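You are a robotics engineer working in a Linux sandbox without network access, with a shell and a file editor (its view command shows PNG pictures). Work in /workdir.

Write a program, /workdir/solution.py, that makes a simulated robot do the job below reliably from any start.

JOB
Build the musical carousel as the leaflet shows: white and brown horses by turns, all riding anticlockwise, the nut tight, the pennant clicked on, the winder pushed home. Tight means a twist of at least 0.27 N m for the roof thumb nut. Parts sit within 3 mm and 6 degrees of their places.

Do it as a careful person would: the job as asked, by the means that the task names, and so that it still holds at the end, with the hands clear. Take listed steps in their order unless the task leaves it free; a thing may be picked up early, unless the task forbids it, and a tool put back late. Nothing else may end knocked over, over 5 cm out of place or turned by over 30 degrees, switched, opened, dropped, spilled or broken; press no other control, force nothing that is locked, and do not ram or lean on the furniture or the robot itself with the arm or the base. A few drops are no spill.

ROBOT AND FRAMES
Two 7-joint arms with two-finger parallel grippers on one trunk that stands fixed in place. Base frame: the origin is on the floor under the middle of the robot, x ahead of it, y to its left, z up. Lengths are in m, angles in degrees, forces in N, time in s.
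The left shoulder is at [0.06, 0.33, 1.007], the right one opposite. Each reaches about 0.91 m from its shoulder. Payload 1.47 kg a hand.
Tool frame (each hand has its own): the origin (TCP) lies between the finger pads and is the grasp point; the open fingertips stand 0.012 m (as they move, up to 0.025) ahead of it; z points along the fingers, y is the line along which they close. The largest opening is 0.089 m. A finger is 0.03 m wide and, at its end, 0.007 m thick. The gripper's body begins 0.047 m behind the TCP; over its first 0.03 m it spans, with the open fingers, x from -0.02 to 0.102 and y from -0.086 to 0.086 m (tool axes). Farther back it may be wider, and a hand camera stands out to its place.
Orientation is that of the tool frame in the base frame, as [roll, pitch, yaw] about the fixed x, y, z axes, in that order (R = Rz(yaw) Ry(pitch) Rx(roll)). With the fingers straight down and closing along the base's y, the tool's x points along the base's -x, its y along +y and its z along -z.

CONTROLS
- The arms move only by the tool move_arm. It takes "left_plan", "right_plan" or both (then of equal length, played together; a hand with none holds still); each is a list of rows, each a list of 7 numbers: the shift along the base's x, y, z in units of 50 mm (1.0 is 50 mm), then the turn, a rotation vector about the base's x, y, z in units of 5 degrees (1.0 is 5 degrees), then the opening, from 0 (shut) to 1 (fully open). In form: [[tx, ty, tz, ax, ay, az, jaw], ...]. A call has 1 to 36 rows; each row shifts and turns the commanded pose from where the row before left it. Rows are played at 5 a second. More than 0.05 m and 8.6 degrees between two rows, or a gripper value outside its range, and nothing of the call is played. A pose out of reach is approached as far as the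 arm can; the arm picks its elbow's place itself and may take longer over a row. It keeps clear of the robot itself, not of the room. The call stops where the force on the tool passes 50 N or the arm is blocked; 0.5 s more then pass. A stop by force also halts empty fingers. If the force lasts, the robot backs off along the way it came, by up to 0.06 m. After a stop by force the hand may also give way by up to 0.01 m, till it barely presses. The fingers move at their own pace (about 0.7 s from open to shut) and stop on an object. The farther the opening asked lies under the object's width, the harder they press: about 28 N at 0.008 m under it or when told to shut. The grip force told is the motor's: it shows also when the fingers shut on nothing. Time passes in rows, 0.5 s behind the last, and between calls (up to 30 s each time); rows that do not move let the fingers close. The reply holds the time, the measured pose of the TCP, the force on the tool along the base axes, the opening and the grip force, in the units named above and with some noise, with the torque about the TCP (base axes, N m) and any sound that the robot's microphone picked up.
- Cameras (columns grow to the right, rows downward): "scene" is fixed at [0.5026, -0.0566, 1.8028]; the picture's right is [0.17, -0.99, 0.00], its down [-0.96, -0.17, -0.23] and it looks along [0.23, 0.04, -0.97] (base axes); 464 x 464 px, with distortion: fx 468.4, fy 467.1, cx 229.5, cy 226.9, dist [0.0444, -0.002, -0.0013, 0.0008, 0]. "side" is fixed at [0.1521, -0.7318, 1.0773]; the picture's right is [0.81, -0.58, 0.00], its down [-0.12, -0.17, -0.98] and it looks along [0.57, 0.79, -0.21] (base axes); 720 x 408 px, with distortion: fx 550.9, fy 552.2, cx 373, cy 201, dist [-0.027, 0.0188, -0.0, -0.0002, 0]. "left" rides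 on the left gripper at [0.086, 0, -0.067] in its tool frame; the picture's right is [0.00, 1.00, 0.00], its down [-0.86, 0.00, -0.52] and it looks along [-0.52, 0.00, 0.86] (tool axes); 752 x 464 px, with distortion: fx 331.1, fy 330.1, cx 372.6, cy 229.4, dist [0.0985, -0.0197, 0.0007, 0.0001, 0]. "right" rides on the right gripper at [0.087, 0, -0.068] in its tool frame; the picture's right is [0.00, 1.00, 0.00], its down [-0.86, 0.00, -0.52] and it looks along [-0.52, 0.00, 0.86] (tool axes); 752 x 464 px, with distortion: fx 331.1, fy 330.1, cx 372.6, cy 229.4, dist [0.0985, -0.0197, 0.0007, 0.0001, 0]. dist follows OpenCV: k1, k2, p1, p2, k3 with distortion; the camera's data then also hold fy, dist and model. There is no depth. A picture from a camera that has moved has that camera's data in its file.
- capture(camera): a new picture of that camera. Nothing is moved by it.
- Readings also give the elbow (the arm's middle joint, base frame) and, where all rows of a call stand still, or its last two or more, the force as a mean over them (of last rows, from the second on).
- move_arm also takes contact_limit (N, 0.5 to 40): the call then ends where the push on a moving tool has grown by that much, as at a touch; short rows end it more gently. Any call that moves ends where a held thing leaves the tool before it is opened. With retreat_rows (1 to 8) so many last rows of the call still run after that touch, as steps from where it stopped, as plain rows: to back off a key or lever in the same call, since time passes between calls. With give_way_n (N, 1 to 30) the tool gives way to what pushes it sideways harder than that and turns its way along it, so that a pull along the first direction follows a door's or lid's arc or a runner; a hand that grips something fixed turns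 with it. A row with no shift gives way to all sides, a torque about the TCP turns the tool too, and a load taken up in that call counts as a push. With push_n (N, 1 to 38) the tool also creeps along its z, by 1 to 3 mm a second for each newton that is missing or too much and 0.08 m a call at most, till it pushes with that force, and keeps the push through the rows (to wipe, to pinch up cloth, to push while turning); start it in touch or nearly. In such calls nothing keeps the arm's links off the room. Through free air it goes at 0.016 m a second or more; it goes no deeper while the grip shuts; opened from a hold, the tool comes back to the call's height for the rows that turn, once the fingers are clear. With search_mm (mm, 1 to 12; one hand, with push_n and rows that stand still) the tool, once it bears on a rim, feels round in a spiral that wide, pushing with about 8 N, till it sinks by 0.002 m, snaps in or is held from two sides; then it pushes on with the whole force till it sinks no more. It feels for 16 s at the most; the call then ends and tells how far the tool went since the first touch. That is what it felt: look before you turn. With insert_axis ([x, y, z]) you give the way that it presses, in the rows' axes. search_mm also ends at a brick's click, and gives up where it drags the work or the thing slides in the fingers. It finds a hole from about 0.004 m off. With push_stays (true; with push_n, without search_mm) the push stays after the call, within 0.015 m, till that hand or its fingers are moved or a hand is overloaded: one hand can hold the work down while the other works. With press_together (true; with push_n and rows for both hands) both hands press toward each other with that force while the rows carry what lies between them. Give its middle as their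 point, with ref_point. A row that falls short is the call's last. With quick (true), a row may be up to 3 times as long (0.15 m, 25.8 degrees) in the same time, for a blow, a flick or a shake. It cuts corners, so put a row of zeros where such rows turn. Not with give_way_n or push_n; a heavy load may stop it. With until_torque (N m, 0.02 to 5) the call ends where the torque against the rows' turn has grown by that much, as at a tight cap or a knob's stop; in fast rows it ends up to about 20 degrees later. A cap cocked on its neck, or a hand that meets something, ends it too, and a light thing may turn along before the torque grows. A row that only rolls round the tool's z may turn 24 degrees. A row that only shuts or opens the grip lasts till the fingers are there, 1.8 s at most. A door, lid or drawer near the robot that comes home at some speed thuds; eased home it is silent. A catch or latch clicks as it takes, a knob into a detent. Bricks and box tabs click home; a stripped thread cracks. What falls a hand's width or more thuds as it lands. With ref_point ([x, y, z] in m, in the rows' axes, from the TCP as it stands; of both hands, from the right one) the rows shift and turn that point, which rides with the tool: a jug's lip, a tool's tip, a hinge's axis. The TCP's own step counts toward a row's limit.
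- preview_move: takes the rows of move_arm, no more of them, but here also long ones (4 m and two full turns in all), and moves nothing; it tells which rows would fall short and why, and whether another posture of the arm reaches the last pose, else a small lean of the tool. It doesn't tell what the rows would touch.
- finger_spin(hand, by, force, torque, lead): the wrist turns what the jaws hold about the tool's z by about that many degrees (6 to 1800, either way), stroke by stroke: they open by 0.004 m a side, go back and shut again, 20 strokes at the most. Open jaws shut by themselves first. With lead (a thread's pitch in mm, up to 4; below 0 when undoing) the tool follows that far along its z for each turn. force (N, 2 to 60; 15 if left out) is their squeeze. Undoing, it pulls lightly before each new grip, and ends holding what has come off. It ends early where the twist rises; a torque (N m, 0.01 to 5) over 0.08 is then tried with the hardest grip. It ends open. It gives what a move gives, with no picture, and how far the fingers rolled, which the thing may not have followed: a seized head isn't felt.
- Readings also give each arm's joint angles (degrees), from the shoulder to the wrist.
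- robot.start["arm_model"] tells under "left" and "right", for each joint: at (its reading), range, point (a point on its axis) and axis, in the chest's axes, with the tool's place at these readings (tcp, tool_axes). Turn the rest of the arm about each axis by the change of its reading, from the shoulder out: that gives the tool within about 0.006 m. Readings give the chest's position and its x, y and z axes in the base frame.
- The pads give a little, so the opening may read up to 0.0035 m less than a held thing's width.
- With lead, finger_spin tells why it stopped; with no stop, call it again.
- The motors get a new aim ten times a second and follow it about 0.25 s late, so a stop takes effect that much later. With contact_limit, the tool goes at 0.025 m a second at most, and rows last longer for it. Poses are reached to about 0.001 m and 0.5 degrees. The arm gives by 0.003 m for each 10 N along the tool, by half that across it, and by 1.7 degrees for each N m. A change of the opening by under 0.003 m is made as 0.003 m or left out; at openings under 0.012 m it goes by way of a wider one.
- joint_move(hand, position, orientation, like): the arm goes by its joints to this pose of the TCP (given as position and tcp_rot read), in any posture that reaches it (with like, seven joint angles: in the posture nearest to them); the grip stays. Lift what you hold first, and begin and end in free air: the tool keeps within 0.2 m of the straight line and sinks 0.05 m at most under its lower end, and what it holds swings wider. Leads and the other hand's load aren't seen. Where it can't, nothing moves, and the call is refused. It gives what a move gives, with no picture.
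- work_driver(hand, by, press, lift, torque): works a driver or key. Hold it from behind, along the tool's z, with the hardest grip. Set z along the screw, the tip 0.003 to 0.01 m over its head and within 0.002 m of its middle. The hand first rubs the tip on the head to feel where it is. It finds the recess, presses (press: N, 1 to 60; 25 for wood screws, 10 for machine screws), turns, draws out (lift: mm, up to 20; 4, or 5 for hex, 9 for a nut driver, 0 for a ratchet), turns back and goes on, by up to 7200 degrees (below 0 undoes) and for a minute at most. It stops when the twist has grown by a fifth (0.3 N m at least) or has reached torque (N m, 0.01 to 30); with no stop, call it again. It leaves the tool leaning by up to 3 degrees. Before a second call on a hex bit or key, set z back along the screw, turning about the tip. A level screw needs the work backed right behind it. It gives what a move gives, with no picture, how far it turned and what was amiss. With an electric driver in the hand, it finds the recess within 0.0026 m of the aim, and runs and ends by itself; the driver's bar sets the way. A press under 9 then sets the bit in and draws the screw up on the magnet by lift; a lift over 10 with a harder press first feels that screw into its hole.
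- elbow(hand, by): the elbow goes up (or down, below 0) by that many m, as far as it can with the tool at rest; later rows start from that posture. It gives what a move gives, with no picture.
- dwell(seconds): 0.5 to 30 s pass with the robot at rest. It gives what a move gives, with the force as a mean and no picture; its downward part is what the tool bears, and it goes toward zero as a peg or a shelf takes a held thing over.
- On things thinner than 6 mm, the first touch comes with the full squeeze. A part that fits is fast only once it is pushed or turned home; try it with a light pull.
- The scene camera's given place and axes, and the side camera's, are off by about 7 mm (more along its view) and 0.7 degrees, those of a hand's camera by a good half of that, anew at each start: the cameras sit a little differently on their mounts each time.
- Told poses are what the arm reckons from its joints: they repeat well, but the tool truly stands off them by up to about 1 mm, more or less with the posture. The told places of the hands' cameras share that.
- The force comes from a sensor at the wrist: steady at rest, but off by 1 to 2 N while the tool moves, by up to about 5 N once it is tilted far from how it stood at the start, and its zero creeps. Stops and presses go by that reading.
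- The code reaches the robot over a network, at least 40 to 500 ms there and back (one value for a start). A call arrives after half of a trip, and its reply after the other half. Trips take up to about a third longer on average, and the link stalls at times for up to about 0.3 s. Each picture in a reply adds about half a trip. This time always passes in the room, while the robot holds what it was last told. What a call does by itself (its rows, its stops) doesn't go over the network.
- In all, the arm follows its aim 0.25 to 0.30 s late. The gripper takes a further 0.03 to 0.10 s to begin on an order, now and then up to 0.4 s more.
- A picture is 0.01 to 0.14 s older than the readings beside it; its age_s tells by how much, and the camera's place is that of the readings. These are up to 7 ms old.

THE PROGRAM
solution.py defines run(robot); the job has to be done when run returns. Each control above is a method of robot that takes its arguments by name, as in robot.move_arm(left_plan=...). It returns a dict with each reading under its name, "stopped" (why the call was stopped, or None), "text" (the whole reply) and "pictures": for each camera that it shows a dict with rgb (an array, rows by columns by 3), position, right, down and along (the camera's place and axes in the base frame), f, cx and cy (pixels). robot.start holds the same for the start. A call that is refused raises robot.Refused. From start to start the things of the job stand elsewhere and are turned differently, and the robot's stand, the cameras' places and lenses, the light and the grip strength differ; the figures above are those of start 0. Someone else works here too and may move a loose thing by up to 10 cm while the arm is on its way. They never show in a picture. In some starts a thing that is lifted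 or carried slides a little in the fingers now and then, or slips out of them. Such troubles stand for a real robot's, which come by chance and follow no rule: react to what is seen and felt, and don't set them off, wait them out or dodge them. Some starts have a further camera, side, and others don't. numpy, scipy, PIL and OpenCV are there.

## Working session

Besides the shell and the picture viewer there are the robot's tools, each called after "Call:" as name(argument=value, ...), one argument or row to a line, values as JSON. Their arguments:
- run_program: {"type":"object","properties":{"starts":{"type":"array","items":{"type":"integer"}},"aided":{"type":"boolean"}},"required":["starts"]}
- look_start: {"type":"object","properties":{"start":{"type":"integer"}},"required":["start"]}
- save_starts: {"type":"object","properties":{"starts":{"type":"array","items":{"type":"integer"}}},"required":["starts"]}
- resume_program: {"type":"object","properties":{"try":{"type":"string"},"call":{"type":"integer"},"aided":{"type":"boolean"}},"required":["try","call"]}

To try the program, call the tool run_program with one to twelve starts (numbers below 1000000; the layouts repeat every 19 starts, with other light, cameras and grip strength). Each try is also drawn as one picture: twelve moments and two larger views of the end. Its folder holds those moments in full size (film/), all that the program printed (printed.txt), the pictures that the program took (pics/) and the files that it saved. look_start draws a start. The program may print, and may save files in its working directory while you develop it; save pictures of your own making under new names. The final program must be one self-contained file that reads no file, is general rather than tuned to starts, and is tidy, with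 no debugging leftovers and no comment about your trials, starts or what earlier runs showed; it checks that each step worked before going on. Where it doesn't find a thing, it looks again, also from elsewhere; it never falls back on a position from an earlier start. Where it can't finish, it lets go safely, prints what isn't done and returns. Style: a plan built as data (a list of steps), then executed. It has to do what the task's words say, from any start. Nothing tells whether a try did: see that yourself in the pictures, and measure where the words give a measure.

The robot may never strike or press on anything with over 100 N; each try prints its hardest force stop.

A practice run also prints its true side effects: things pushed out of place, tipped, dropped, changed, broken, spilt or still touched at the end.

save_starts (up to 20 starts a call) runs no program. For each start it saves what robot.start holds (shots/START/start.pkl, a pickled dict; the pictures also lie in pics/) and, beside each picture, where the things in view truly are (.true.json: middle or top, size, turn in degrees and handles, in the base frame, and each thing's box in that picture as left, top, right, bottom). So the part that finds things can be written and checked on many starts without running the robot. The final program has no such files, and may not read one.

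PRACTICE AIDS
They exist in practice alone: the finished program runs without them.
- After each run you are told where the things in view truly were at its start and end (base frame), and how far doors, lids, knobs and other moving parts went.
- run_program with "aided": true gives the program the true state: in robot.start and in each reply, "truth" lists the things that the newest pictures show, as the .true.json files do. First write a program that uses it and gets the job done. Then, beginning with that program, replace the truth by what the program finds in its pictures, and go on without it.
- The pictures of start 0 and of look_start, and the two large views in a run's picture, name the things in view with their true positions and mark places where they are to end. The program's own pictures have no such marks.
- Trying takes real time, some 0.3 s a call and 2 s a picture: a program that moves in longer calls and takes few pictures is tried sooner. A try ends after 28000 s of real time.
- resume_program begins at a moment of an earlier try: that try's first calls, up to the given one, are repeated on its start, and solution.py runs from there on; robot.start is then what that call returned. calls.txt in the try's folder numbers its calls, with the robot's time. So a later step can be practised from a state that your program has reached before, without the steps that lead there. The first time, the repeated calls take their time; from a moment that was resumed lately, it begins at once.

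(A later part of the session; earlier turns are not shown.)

```bash
cd /workdir; ls; wc -l src/*.py
```

```text
body.py
col.py
colours.pkl
dev.py
dims.py
dims_src.py
fit004.pkl
o1.txt
o2.txt
off.py
pics
runs
sh.py
shots
solution.py
src
start0
t1.py
t2.py
t3.py
t4.py
tl.py
v
  232 src/a_geom.py
   65 src/b_kit.py
  254 src/c_vision.py
  232 src/d_arm.py
  783 total
```

```bash
cd /workdir; cat src/a_geom.py src/b_kit.py
```

```text
"""Builds the musical carousel.

The kit's parts are described as simple solids.  Their poses are found by fitting
the outlines of these solids to the pictures, first on the board, then in the hand
and at last in their places.  PLAN lists the steps; run() carries them out.
"""
from dataclasses import dataclass
from functools import cached_property, lru_cache

import cv2
import numpy as np
from scipy.ndimage import gaussian_filter1d
from scipy.spatial import ConvexHull
from scipy.spatial.transform import Rotation

MM = 0.001
UP = np.array([0.0, 0.0, 1.0])


# ---------------------------------------------------------------- poses (4 x 4)

def shift(x=0.0, y=0.0, z=0.0):
    pose = np.eye(4)
    pose[:3, 3] = x, y, z
    return pose


def turn(x=0.0, y=0.0, z=0.0):
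    """The pose of a rotation vector given in degrees."""
    pose = np.eye(4)
    pose[:3, :3] = cv2.Rodrigues(np.radians([x, y, z]))[0]
    return pose


def inv(pose):
    return np.linalg.inv(pose)


def apply(pose, points):
    return np.asarray(points) @ pose[:3, :3].T + pose[:3, 3]


def rotvec(pose):
    return Rotation.from_matrix(pose[:3, :3]).as_rotvec(degrees=True)


def yaw_of(pose):
    return np.degrees(np.arctan2(pose[1, 0] - pose[0, 1], pose[0, 0] + pose[1, 1]))


def tilt_of(pose):
    return np.degrees(np.arccos(np.clip(pose[2, 2], -1, 1)))


def wrap(angle, period=360.0):
    return (angle + period / 2) % period - period / 2


def norm(vectors):
    return np.linalg.norm(vectors, axis=-1)


def unit(vectors):
    return vectors / np.maximum(norm(vectors), 1e-12)[..., None]


# ---------------------------------------------------------------- solids

(ANY, FELT, WOOD, PINK, CREAM, BLUE, BRASS, RED, WHITE, BROWN, NAVY, STEEL, MIRROR,
 HOLE, HIDDEN, STRIPED) = range(16)
STRIPE = np.pi / 6


def along_line(start, end, spacing):
    """Evenly spaced points on a straight edge, and the edge's direction at each."""
    count = int(np.clip(norm(end - start) / spacing, 1, 80))
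    share = (np.arange(count)[:, None] + 0.5) / count
    return start + share * (end - start), np.tile(unit(end - start), (count, 1))


def along_circle(radius, height, spacing):
    count = int(np.clip(2 * np.pi * radius / spacing, 12, 120))
    a = (np.arange(count) + 0.5) * 2 * np.pi / count
    return (np.c_[radius * np.cos(a), radius * np.sin(a), np.full(count, height)],
            np.c_[-np.sin(a), np.cos(a), np.zeros(count)])


class Lathe:
    """A profile of (radius, height, colour up to the next point) in mm, spun about z."""

    def __init__(self, profile, frame=np.eye(4)):
        self.r, self.z = np.array([p[:2] for p in profile], float).T * MM
        self.colours = [p[2] for p in profile[:-1]]
        self.frame, self.back = frame, inv(frame)
        self.centre = apply(frame, [0, 0, (self.z.min() + self.z.max()) / 2])
        self.radius = np.hypot(self.r.max(), np.ptp(self.z) / 2)

    def bands(self):
        return zip(self.r, self.z, self.r[1:], self.z[1:], self.colours)

    def hit(self, eye, rays):
        """Distance and colour of the first surface along each unit ray."""
        (ex, ey, ez), (dx, dy, dz) = apply(self.back, eye), self.back[:3, :3] @ rays.T
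        best, colours = np.full(len(rays), np.inf), np.zeros(len(rays), int)
        with np.errstate(all="ignore"):
            for r0, z0, r1, z1, colour in self.bands():
                if z0 == z1:
                    t = (z0 - ez) / dz
                    r = np.hypot(ex + t * dx, ey + t * dy)
                    found = [(t, (r - r0) * (r - r1) <= 0)]
                else:
                    slope = (r1 - r0) / (z1 - z0)
                    at_eye = r0 + slope * (ez - z0)
                    a = dx * dx + dy * dy - (slope * dz) ** 2
                    b = ex * dx + ey * dy - at_eye * slope * dz
                    root = np.sqrt(b * b - a * (ex * ex + ey * ey - at_eye ** 2))
                    found = [(t, (ez + t * dz - z0) * (ez + t * dz - z1) <= 0)
                             for t in ((-b - root) / a, (-b + root) / a)]
                for t, inside in found:
                    nearer = inside & (t > 0) & (t < best)
                    best[nearer], colours[nearer] = t[nearer], colour
        on = colours == STRIPED
        stripe = np.arctan2(ey + best[on] * dy[on], ex + best[on] * dx[on]) // STRIPE
        colours[on] = np.where(stripe % 2, PINK, CREAM)
        return best, colours

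    def edges(self, eye, spacing):
        """Points and directions on the circles and on the outline seen from the eye."""
        ex, ey, ez = apply(self.back, eye)
        found = [along_circle(r, z, spacing) for r, z in zip(self.r, self.z) if r > 0]
        for r0, z0, r1, z1, colour in self.bands():
            if abs(z1 - z0) < 2.5 * MM:
                continue
            cosine = (r0 + (r1 - r0) / (z1 - z0) * (ez - z0)) / max(np.hypot(ex, ey), 1e-9)
            angles = list(np.arange(12) * STRIPE) if colour == STRIPED else []
            if abs(cosine) < 1:
                angles += [np.arctan2(ey, ex) + side * np.arccos(cosine) for side in (-1, 1)]
            for a in angles:
                out = np.array([np.cos(a), np.sin(a), 0])
                found.append(along_line(r0 * out + z0 * UP, r1 * out + z1 * UP, spacing))
        return [(apply(self.frame, p), d @ self.frame[:3, :3].T) for p, d in found]

    def surface(self, spacing):
        levels = [level for r0, z0, r1, z1, _ in self.bands() for level in
                  np.linspace((r0, z0), (r1, z1), 2 + int(np.hypot(r1 - r0, z1 - z0) / spacing))]
        return apply(self.frame, np.concatenate([along_circle(r, z, spacing)[0] for r, z in levels]))


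class Block:
    """The convex hull of some corners, given in mm."""

    def __init__(self, corners, colour, frame=np.eye(4)):
        self.corners = apply(frame, np.array(corners, float) * MM)
        hull = ConvexHull(self.corners)
        self.planes = np.unique(hull.equations.round(7), axis=0)
        self.lines = [np.delete(hull.simplices[i], k)
                      for i, others in enumerate(hull.neighbors) for k, j in enumerate(others)
                      if i < j and hull.equations[i, :3] @ hull.equations[j, :3] < 0.999]
        self.colour = colour
        self.centre = self.corners.mean(axis=0)
        self.radius = norm(self.corners - self.centre).max()

    def hit(self, eye, rays):
        rate = self.planes[:, :3] @ rays.T + 1e-15
        t = -(self.planes[:, :3] @ eye + self.planes[:, 3])[:, None] / rate
        enter = np.where(rate < 0, t, -np.inf).max(axis=0)
        leave = np.where(rate > 0, t, np.inf).min(axis=0)
        return (np.where((enter < leave) & (enter > 0), enter, np.inf),
                np.full(len(rays), self.colour))

    def edges(self, eye, spacing):
        return [along_line(*self.corners[line], spacing) for line in self.lines]

    def surface(self, spacing):
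        return np.concatenate([self.corners] + [points for points, _ in self.edges(None, spacing)])

    def distance(self, points):
        """How far the nearest of the points lies outside, at least."""
        return (points @ self.planes[:, :3].T + self.planes[:, 3]).max(axis=1).min(initial=1.0)


def box(x, y, z, colour, frame=np.eye(4)):
    return Block([(a, b, c) for a in x for b in y for c in z], colour, frame)


def plate(outline, z, colour, frame=np.eye(4)):
    """An outline in x and y, between two heights."""
    return Block([(a, b, c) for a, b in outline for c in z], colour, frame)


def upright(outline, y, colour):
    """An outline in x and z, between two values of y."""
    return Block([(a, b, c) for a, c in outline for b in y], colour)


class Body:
    """Solids that move together."""

    def __init__(self, name, solids, pose=None):
        self.name, self.solids, self.pose = name, solids, pose

    @cached_property
    def surface(self):
        return np.unique(np.concatenate([s.surface(6 * MM) for s in self.solids]).round(4), axis=0)

    @cached_property
    def top(self):
        """Some points that show from above, and their colours."""
        low, high = self.surface.min(axis=0), self.surface.max(axis=0)
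        x, y = np.meshgrid(*np.linspace(low[:2], high[:2], 21)[1::2].T)
        rays = unit(np.c_[x.ravel(), y.ravel(), np.zeros(x.size)] - 5 * UP)
        depth, colours, _ = cast([Body(self.name, self.solids, np.eye(4))], 5 * UP, rays)
        keep = ~np.isin(colours, (ANY, MIRROR, HOLE))
        return 5 * UP + rays[keep] * depth[keep, None], colours[keep]


def cast(bodies, eye, rays):
    """Distance, colour and body number of what each unit ray meets first."""
    best = np.full(len(rays), np.inf)
    colours, owners = np.full(len(rays), ANY), np.full(len(rays), -1)
    for number, body in enumerate(bodies):
        start, local = apply(inv(body.pose), eye), rays @ body.pose[:3, :3]
        for solid in body.solids:
            toward = solid.centre - start
            near = np.flatnonzero(toward @ toward - (local @ toward) ** 2 < solid.radius ** 2)
            if len(near):
                t, colour = solid.hit(start, local[near])
                nearer = t < best[near]
                near = near[nearer]
                best[near], colours[near], owners[near] = t[nearer], colour[nearer], number
    return best, colours, owners


# ---------------------------------------------------------------- the kit
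# A part's origin is the middle of its foot (the winder's lies on its axis).  The kit's
# frame is the drum's, with x toward the winder's bush.

ALONG_X, ALONG_Y = turn(y=90), turn(x=-90)
FELT_HEIGHT = 0.749
SPINDLE_TOP = 211 * MM
SOCKET_RADIUS = 45 * MM

BOARD = [box((-352.5, 352.5), (-157.3, 157.3), (-7, 0), FELT),
         box((-360, 360), (-165, 165), (-7, -0.05), WOOD)]
HOLDER = [Lathe([(9.4, 0, BROWN), (9.4, 13, BROWN), (3.5, 13, ANY), (0, 12)])]
REST = [box((-17, -9.4), (-5.8, 5.8), (0, 12.1), BROWN), box((6.5, 14.5), (-5.2, 5.2), (0, 12.1), BROWN)]
DRUM = [Lathe([(0, 0.2, PINK), (69.1, 0.2, PINK), (69.1, 6.6, PINK), (65.6, 10.1, PINK),
               (65.6, 33.6, BRASS), (65.6, 37.4, PINK), (64.4, 40, PINK), (58, 40, PINK),
               (58, 12, PINK), (0, 12)]),
        Lathe([(0, 12, MIRROR), (3, 12, MIRROR), (3, 209.5, MIRROR), (1.5, 211, MIRROR), (0, 211)]),
        Lathe([(0, 52, BRASS), (7.8, 52, BRASS), (7.8, 72, BRASS), (4.4, 72, ANY), (0, 72)],
              shift(z=24 * MM) @ ALONG_X),
        *[box(x, (-23.6, 23.6), (12, 16.3), CREAM) for x in ((10.8, 13.4), (46.6, 49.2))],
        *[box((10.8, 49.2), y, (12, 16.3), CREAM) for y in ((-23.6, -20.8), (20.8, 23.6))]]
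MOVEMENT = [box((-15.8, 15.8), (-19.7, 19.7), (0.1, 7.2), STEEL),
            box((-9.4, 7), (-18.1, -6.2), (7.2, 25.7), STEEL),
            Lathe([(0, -4.9, BRASS), (5.9, -4.9, BRASS), (5.9, 18.6, BRASS), (0, 18.6)],
                  shift(4.8 * MM, 0, 14.2 * MM) @ ALONG_Y)]
WINDER = [Lathe([(0, -19, BRASS), (2.6, -19, BRASS), (2.6, 6, BRASS), (0, 6)], ALONG_X),
          *[plate([(3.4, 0), (9.3, 12.9 * s), (11.9, 14 * s), (16.3, 13.7 * s), (18.6, 11 * s),
                   (16.7, 0)], (-2.8, 2.8), BRASS) for s in (-1, 1)]]
COVER = [Lathe([(0, 0.1, CREAM), (65.9, 0.1, CREAM), (65.9, 4, CREAM), (11.8, 4, CREAM),
                (11.8, 15, CREAM), (3.2, 15, HOLE), (0, 15)])]
PLATFORM = [Lathe([(0, 0.1, BLUE), (63.6, 0.1, BRASS), (63.6, 4.2, BRASS), (61.9, 4.2, BLUE),
                   (11.7, 4.2, BLUE), (11.7, 17.9, BLUE), (3.3, 17.9, HOLE), (0, 17.9)]),
            *[Lathe([(0, 4, BRASS), (5.9, 4, BRASS), (5.9, 16.3, BRASS), (2.9, 16.2, HOLE), (0, 16.2)],
                    turn(z=angle) @ shift(SOCKET_RADIUS)) for angle in (0, 90, 180, 270)]]
COLUMN = [Lathe([(0, 0.1, BRASS), (13, 0.1, BRASS), (13, 5.2, MIRROR), (12.3, 5.2, MIRROR),
                 (12.3, 80, BRASS), (13, 80, BRASS), (13, 85.2, WHITE), (12.2, 86.1, WHITE),
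                 (3.9, 86.1, ANY), (0, 86.1)])]
ROOF = [Lathe([(0, 0.1, BRASS), (68.3, 0.1, BRASS), (68.3, 2.7, STRIPED), (68.3, 8, STRIPED),
               (11.8, 24.7, PINK), (11.8, 40, PINK), (3.2, 40, HOLE), (0, 40)])]
NUT = [Lathe([(0, 0.1, BRASS), (11.8, 0.1, BRASS), (11.8, 12.5, BRASS), (2.5, 15.8, BRASS),
              (2.5, 23, BRASS), (1.4, 24, BRASS), (0, 24)])]
PENNANT = [Lathe([(0, 0.1, RED), (6.4, 0.1, RED), (6.4, 13, RED), (4.5, 14, RED), (1.1, 14, BRASS),
                  (1.1, 37.6, BRASS), (0, 37.6)]),
           upright([(1, 25), (1, 36.8), (19.6, 30.9)], (-0.3, 0.3), RED)]


def horse(coat, saddle):
    legs = ([(12, 43), (16, 46), (22.3, 41), (20, 38)],
            [(19.6, 40), (22.3, 41), (20.9, 32.6), (18, 32.6)],
            [(-17, 44), (-13, 44), (-14.2, 36.5), (-17.1, 38.5)],
            [(-14.2, 36.5), (-17.1, 38.5), (-23.3, 33.5), (-21.5, 30.7)])
    return [Lathe([(0, 0, BRASS), (2.45, 0, BRASS), (2.45, 77.7, BRASS), (5.9, 79.7, BRASS),
                   (5.9, 90, BRASS), (2.5, 93.1, BRASS), (2.3, 95.4, BRASS), (0, 95.4)]),
            upright([(-15.8, 56.4), (-19.5, 51), (-16.5, 43.7), (12, 43.1), (16.1, 47), (16.1, 56)],
                    (-5.4, 5.4), coat),
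            upright([(7.2, 56), (16.4, 52), (19.9, 70), (16.6, 73.4)], (-5.4, 5.4), coat),
            upright([(16.6, 73.4), (20.4, 71.3), (26.4, 61), (25.5, 58.6), (17.5, 61.9)],
                    (-5.4, 5.4), coat),
            box((-7, 7), (-6.1, 6.1), (48.9, 57.3), saddle),
            upright([(4.1, 58), (8, 58), (16.5, 73), (15.2, 74.8)], (-1.6, 1.6), BRASS),
            upright([(-18, 56), (-18, 52.5), (-24, 51), (-25.7, 54.1)], (-1.7, 1.7), BRASS),
            upright([(-23.1, 53), (-25.8, 53), (-27.2, 42.9), (-24.2, 42.9)], (-1.7, 1.7), BRASS),
            *[upright(leg, (2.2 * s, 4.8 * s), coat) for leg in legs for s in (-1, 1)]]
```

```bash
cd /workdir; cat src/c_vision.py
```

```text
# ---------------------------------------------------------------- seeing

# Mean and spread of log green, log red/green and log blue/green, relative to the felt's.
SHADES = {FELT: ((0, 0, 0), (0.3, 0.035, 0.035)), WOOD: ((0.3, 0.29, -0.21), (0.35, 0.05, 0.06)),
          PINK: ((-0.05, 0.57, 0.17), (0.45, 0.12, 0.05)), CREAM: ((0.6, 0.16, -0.01), (0.28, 0.05, 0.05)),
          BLUE: ((0.35, -0.12, 0.23), (0.35, 0.06, 0.05)), BRASS: ((-0.1, 0.34, -0.9), (0.5, 0.12, 0.2)),
          RED: ((-0.85, 1.05, -0.01), (0.45, 0.22, 0.08)), WHITE: ((0.45, 0.14, 0.04), (0.3, 0.04, 0.045)),
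          BROWN: ((-0.4, 0.48, -0.26), (0.35, 0.09, 0.09)), NAVY: ((-0.45, -0.2, 0.55), (0.3, 0.15, 0.13)),
          STEEL: ((0.15, 0.1, 0.08), (0.4, 0.035, 0.035)), HOLE: ((-1.3, 0.3, -0.4), (0.55, 0.5, 0.8))}
SHADE_TABLE = np.array([SHADES.get(colour, ((0, 0, 0), (9, 9, 9))) for colour in range(16)], np.float32)


def likeness(shades, colours):
    """From 0 to 1: how well the shades fit these colours."""
    mean, spread = SHADE_TABLE[colours, 0], SHADE_TABLE[colours, 1]
    return 1 / (1 + ((((shades - mean) / spread) ** 2).sum(axis=-1) / 8) ** 3)


class Camera:
    """What has been learnt about a camera: how it sits on its mount, and its colour cast."""

    def __init__(self):
        self.mount = np.eye(4)
        self.felt = np.log([100.0, 110.0, 100.0])


class View:
    """A picture with the place that it was taken from."""

    def __init__(self, picture, camera, fingers=(), told=None):
        self.camera, self.fingers = camera, list(fingers)
        self.image = np.asarray(picture["rgb"], np.float32)[..., :3]
        self.focal = np.array([picture["f"], picture.get("fy", picture["f"])])
        self.middle = np.array([picture["cx"], picture["cy"]])
        self.dist = np.array(picture.get("dist", np.zeros(5)), float)
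        if told is None:
            axes = np.array([picture["right"], picture["down"], picture["along"]]).T
            told = shift(*picture["position"])
            told[:3, :3] = Rotation.from_matrix(axes).as_matrix()
        self.told, self.jitter = told, np.eye(4)

    @property
    def pose(self):
        return self.told @ self.camera.mount @ self.jitter

    @property
    def eye(self):
        return self.pose[:3, 3]

    def project(self, points):
        local = apply(inv(self.pose), points)
        depth = np.maximum(local[..., 2], 1e-4)
        x, y = np.clip(local[..., 0] / depth, -1.4, 1.4), np.clip(local[..., 1] / depth, -1.1, 1.1)
        k1, k2, p1, p2, k3 = self.dist
        rr = x * x + y * y
        scale = 1 + rr * (k1 + rr * (k2 + rr * k3))
        bent = np.stack([x * scale + 2 * p1 * x * y + p2 * (rr + 2 * x * x),
                         y * scale + p1 * (rr + 2 * y * y) + 2 * p2 * x * y], axis=-1)
        return bent * self.focal + self.middle

    def rays(self, pixels):
        flat = ((np.asarray(pixels, float) - self.middle) / self.focal).reshape(-1, 1, 2)
        straight = cv2.undistortPoints(flat, np.eye(3), self.dist)[:, 0]
        return unit(np.c_[straight, np.ones(len(straight))] @ self.pose[:3, :3].T)

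    def shows(self, pixels, margin=3):
        size = np.array(self.image.shape[1::-1])
        return ((pixels >= margin) & (pixels < size - 1 - margin)).all(axis=-1)

    def shades(self, rgb):
        red, green, blue = np.moveaxis(np.log(rgb + 4) - self.camera.felt, -1, 0)
        return np.stack([green, red - green, np.maximum(blue - green, -1)], axis=-1).astype(np.float32)

    def on_level(self, pixels, height):
        """The points at this height that the pixels show; nan where they look above it."""
        rays = self.rays(pixels)
        reach = (height - self.eye[2]) / np.where(np.abs(rays[:, 2]) < 1e-9, 1e-9, rays[:, 2])
        return self.eye + np.where(reach > 0, reach, np.nan)[:, None] * rays


def sample(image, pixels):
    """The image's values at a grid of pixel positions."""
    return cv2.remap(image, pixels.astype(np.float32), None, cv2.INTER_LINEAR,
                     borderMode=cv2.BORDER_REPLICATE)


@dataclass
class Outline:
    """Points on a body's visible edges, with the colours to be expected on both sides."""
    view: View
    body: Body
    points: np.ndarray
    normals: np.ndarray
    colours: np.ndarray
    found: np.ndarray = None
    weights: np.ndarray = None

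    def misses(self):
        pixels = self.view.project(apply(self.body.pose, self.points))
        return ((self.found - pixels) * self.normals).sum(axis=1)


def outline_of(view, body, others, density=4.0):
    eye = apply(inv(body.pose), view.eye)
    edges = [edge for solid in body.solids
             for edge in solid.edges(eye, density * norm(eye - solid.centre) / view.focal[0])]
    points, directions = (np.concatenate(column) for column in zip(*edges))
    pixels = view.project(apply(body.pose, points))
    ahead = view.project(apply(body.pose, points + 0.1 * MM * directions)) - pixels
    normals = unit(ahead[:, ::-1] * [1, -1])
    keep = view.shows(pixels, 6)
    points, pixels, normals = points[keep], pixels[keep], normals[keep]
    if not len(points):
        return Outline(view, body, points, normals, np.zeros((0, 2), int))
    probes = pixels[:, None] + np.array([-2.0, -0.35, 0.35, 2.0])[:, None] * normals[:, None]
    scene = [body] + [b for b in others if b is not body] + view.fingers
    depth, colours, owners = (v.reshape(-1, 4) for v in cast(scene, view.eye, view.rays(probes)))
    depth = np.minimum(depth, 9.0)
    distance = norm(points - eye)
    keep = ((np.abs(depth[:, 1:3] - distance[:, None]).min(axis=1) < 0.03 * distance)
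            & (depth[:, 1:3].min(axis=1) > 0.97 * distance)
            & (owners[:, 1:3] == 0).any(axis=1) & (colours != HIDDEN).all(axis=1)
            & (colours[:, 0] == colours[:, 1]) & (colours[:, 2] == colours[:, 3])
            & ((colours[:, 1] != colours[:, 2]) | (np.ptp(depth[:, 1:3], axis=1) > 8 * MM)))
    return Outline(view, body, points[keep], normals[keep], colours[keep, 1:3])


def match_edges(outline, reach):
    """Looks for the picture's edge across each point of the outline, within so many pixels."""
    view = outline.view
    pixels = view.project(apply(outline.body.pose, outline.points))
    steps = np.arange(-reach - 3, reach + 3.1, 0.5)
    grid = pixels[:, None] + steps[:, None] * outline.normals[:, None]
    profiles = sample(view.image, grid)
    slope = 2 * norm(gaussian_filter1d(profiles, 1.2, axis=1, order=1))
    rows, inner = np.arange(len(pixels)), np.arange(6, len(steps) - 6)
    peaks = (slope[:, inner] >= slope[:, inner - 1]) & (slope[:, inner] > slope[:, inner + 1])
    quality = peaks * slope[:, inner] ** 2 / (slope[:, inner] ** 2 + 9.0 ** 2)
    shades = view.shades(gaussian_filter1d(profiles, 1.0, axis=1))
    for side, offset in enumerate((-4, 4)):
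        own, other = outline.colours[:, side, None], outline.colours[:, 1 - side, None]
        telling = (own != other) & ~np.isin(other, (ANY, MIRROR, HOLE))
        beside = shades[:, inner + offset]
        quality *= (0.3 + 0.7 * likeness(beside, own)) * (1 - 0.5 * telling * likeness(beside, other))
    choice = (quality * np.exp(-0.5 * (steps[inner] / reach) ** 2)).argmax(axis=1)
    at = inner[choice]
    before, here, after = slope[rows, at - 1], slope[rows, at], slope[rows, at + 1]
    fine = np.clip(0.5 * (after - before) / np.maximum(2 * here - before - after, 1e-6), -0.5, 0.5)
    outline.found = pixels + (steps[at] + 0.5 * fine)[:, None] * outline.normals
    outline.weights = quality[rows, choice]


class Free:
    """Lets a fit change a pose: a body's, a camera's mount or a view's jitter.

    The spreads (mm and degrees) say how far it may well be off, along and about the
    axes of `about`, a frame given relative to the pose.
    """

    def __init__(self, thing, shifts, turns, about=np.eye(4)):
        self.thing, self.about = thing, about
        self.field = {Camera: "mount", View: "jitter"}.get(type(thing), "pose")
        self.spread = np.r_[np.ones(3) * shifts * MM, np.radians(np.ones(3) * turns)]
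        self.first, self.change = getattr(thing, self.field), np.zeros(6)

    def move(self, step):
        self.change += step
        change = self.change * self.spread
        motion = shift(*change[:3]) @ turn(*np.degrees(change[3:]))
        setattr(self.thing, self.field, self.first @ self.about @ motion @ inv(self.about))

    def effect(self, outline, places, gradient):
        """How the outline's points move across their edges for each unit of change."""
        if self.thing is outline.body:
            frame, sign = outline.body.pose @ self.about, 1
        elif self.thing is outline.view or self.thing is outline.view.camera:
            frame, sign = outline.view.pose @ self.about, -1
        else:
            return np.zeros((len(places), 6))
        axes = frame[:3, :3] @ turn(*np.degrees(-self.change[3:] * self.spread[3:]))[:3, :3]
        moment = np.cross(places - frame[:3, 3], gradient)
        return sign * np.c_[gradient @ axes, moment @ axes] * self.spread


def fit(views, bodies, frees, others=(), reaches=(8, 5, 3, 2), density=4.0):
    """Moves the free poses till the bodies' outlines lie on the pictures' edges."""
    outlines = []
    for reach in reaches:
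        outlines = [outline_of(view, body, [*bodies, *others], density)
                    for view in views for body in bodies]
        outlines = [outline for outline in outlines if len(outline.points)]
        for outline in outlines:
            match_edges(outline, reach)
        for tolerance in (0.7 * reach, 0.4 * reach, 0.25 * reach):
            matrix = np.eye(6 * len(frees))
            pull = -np.concatenate([free.change for free in frees])
            for outline in outlines:
                places = apply(outline.body.pose, outline.points)
                moved = outline.view.project(places[:, None] + 1e-5 * np.eye(3))
                moved -= outline.view.project(places)[:, None]
                gradient = (moved * outline.normals[:, None]).sum(axis=2) / 1e-5
                effect = np.hstack([free.effect(outline, places, gradient) for free in frees])
                misses = outline.misses()
                weights = outline.weights / (1 + (misses / tolerance) ** 2) ** 2
                matrix += effect.T @ (effect * weights[:, None])
                pull += effect.T @ (weights * misses)
            for free, step in zip(frees, np.linalg.solve(matrix, pull).reshape(-1, 6)):
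                free.move(step)
    return outlines


def agreement(views, body, others):
    """From 0 to 1: how much of the body's outline the pictures show where it should be."""
    marks = [np.zeros(3)]
    for view in views:
        outline = outline_of(view, body, others, 2.5)
        if len(outline.points):
            match_edges(outline, 2)
            marks.append(np.minimum(outline.weights / 0.4, 1) / (1 + (outline.misses() / 1.3) ** 4))
    return np.concatenate(marks).mean()


def likely_poses(view, body, colour, height, yaws, others, allowed, count=5):
    """Upright poses at which the body's colours would explain what the others don't.

    The body shows `colour` near its axis at `height`; `allowed` picks among places.
    """
    shades = view.shades(view.image)
    pixels = np.argwhere(likeness(shades, colour) > 0.5)[:, ::-1]
    pixels = pixels[::1 + len(pixels) // 20000]
    if not len(pixels):
        return []
    places = view.on_level(pixels, height)
    unexplained = np.isin(cast(others + view.fingers, view.eye, view.rays(pixels))[1], (ANY, FELT, WOOD))
    size = np.ptp(body.surface[:, :2], axis=0).min()
    cell = max(2 * MM, size / 25)
    places = np.unique((places[unexplained & allowed(places), :2] / cell).round(), axis=0) * cell
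    if not len(places):
        return []
    places = np.c_[places, np.full(len(places), body.pose[2, 3])][::1 + len(places) // 4000]
    points, colours = body.top
    scores = []
    for yaw in yaws:
        pixels = view.project(places[:, None] + apply(turn(z=yaw), points))
        scores.append((likeness(sample(shades, pixels), colours) * view.shows(pixels)).mean(axis=1))
    scores, poses = np.array(scores), []
    while len(poses) < count and scores.max() > 0.3:
        yaw, place = np.unravel_index(scores.argmax(), scores.shape)
        poses.append(shift(*places[place]) @ turn(z=yaws[yaw]))
        alike = np.abs(wrap(np.array(yaws) - yaws[yaw])) < 50
        scores[np.ix_(alike, norm(places - places[place]) < max(size / 2, 10 * MM))] = 0
    return poses
```

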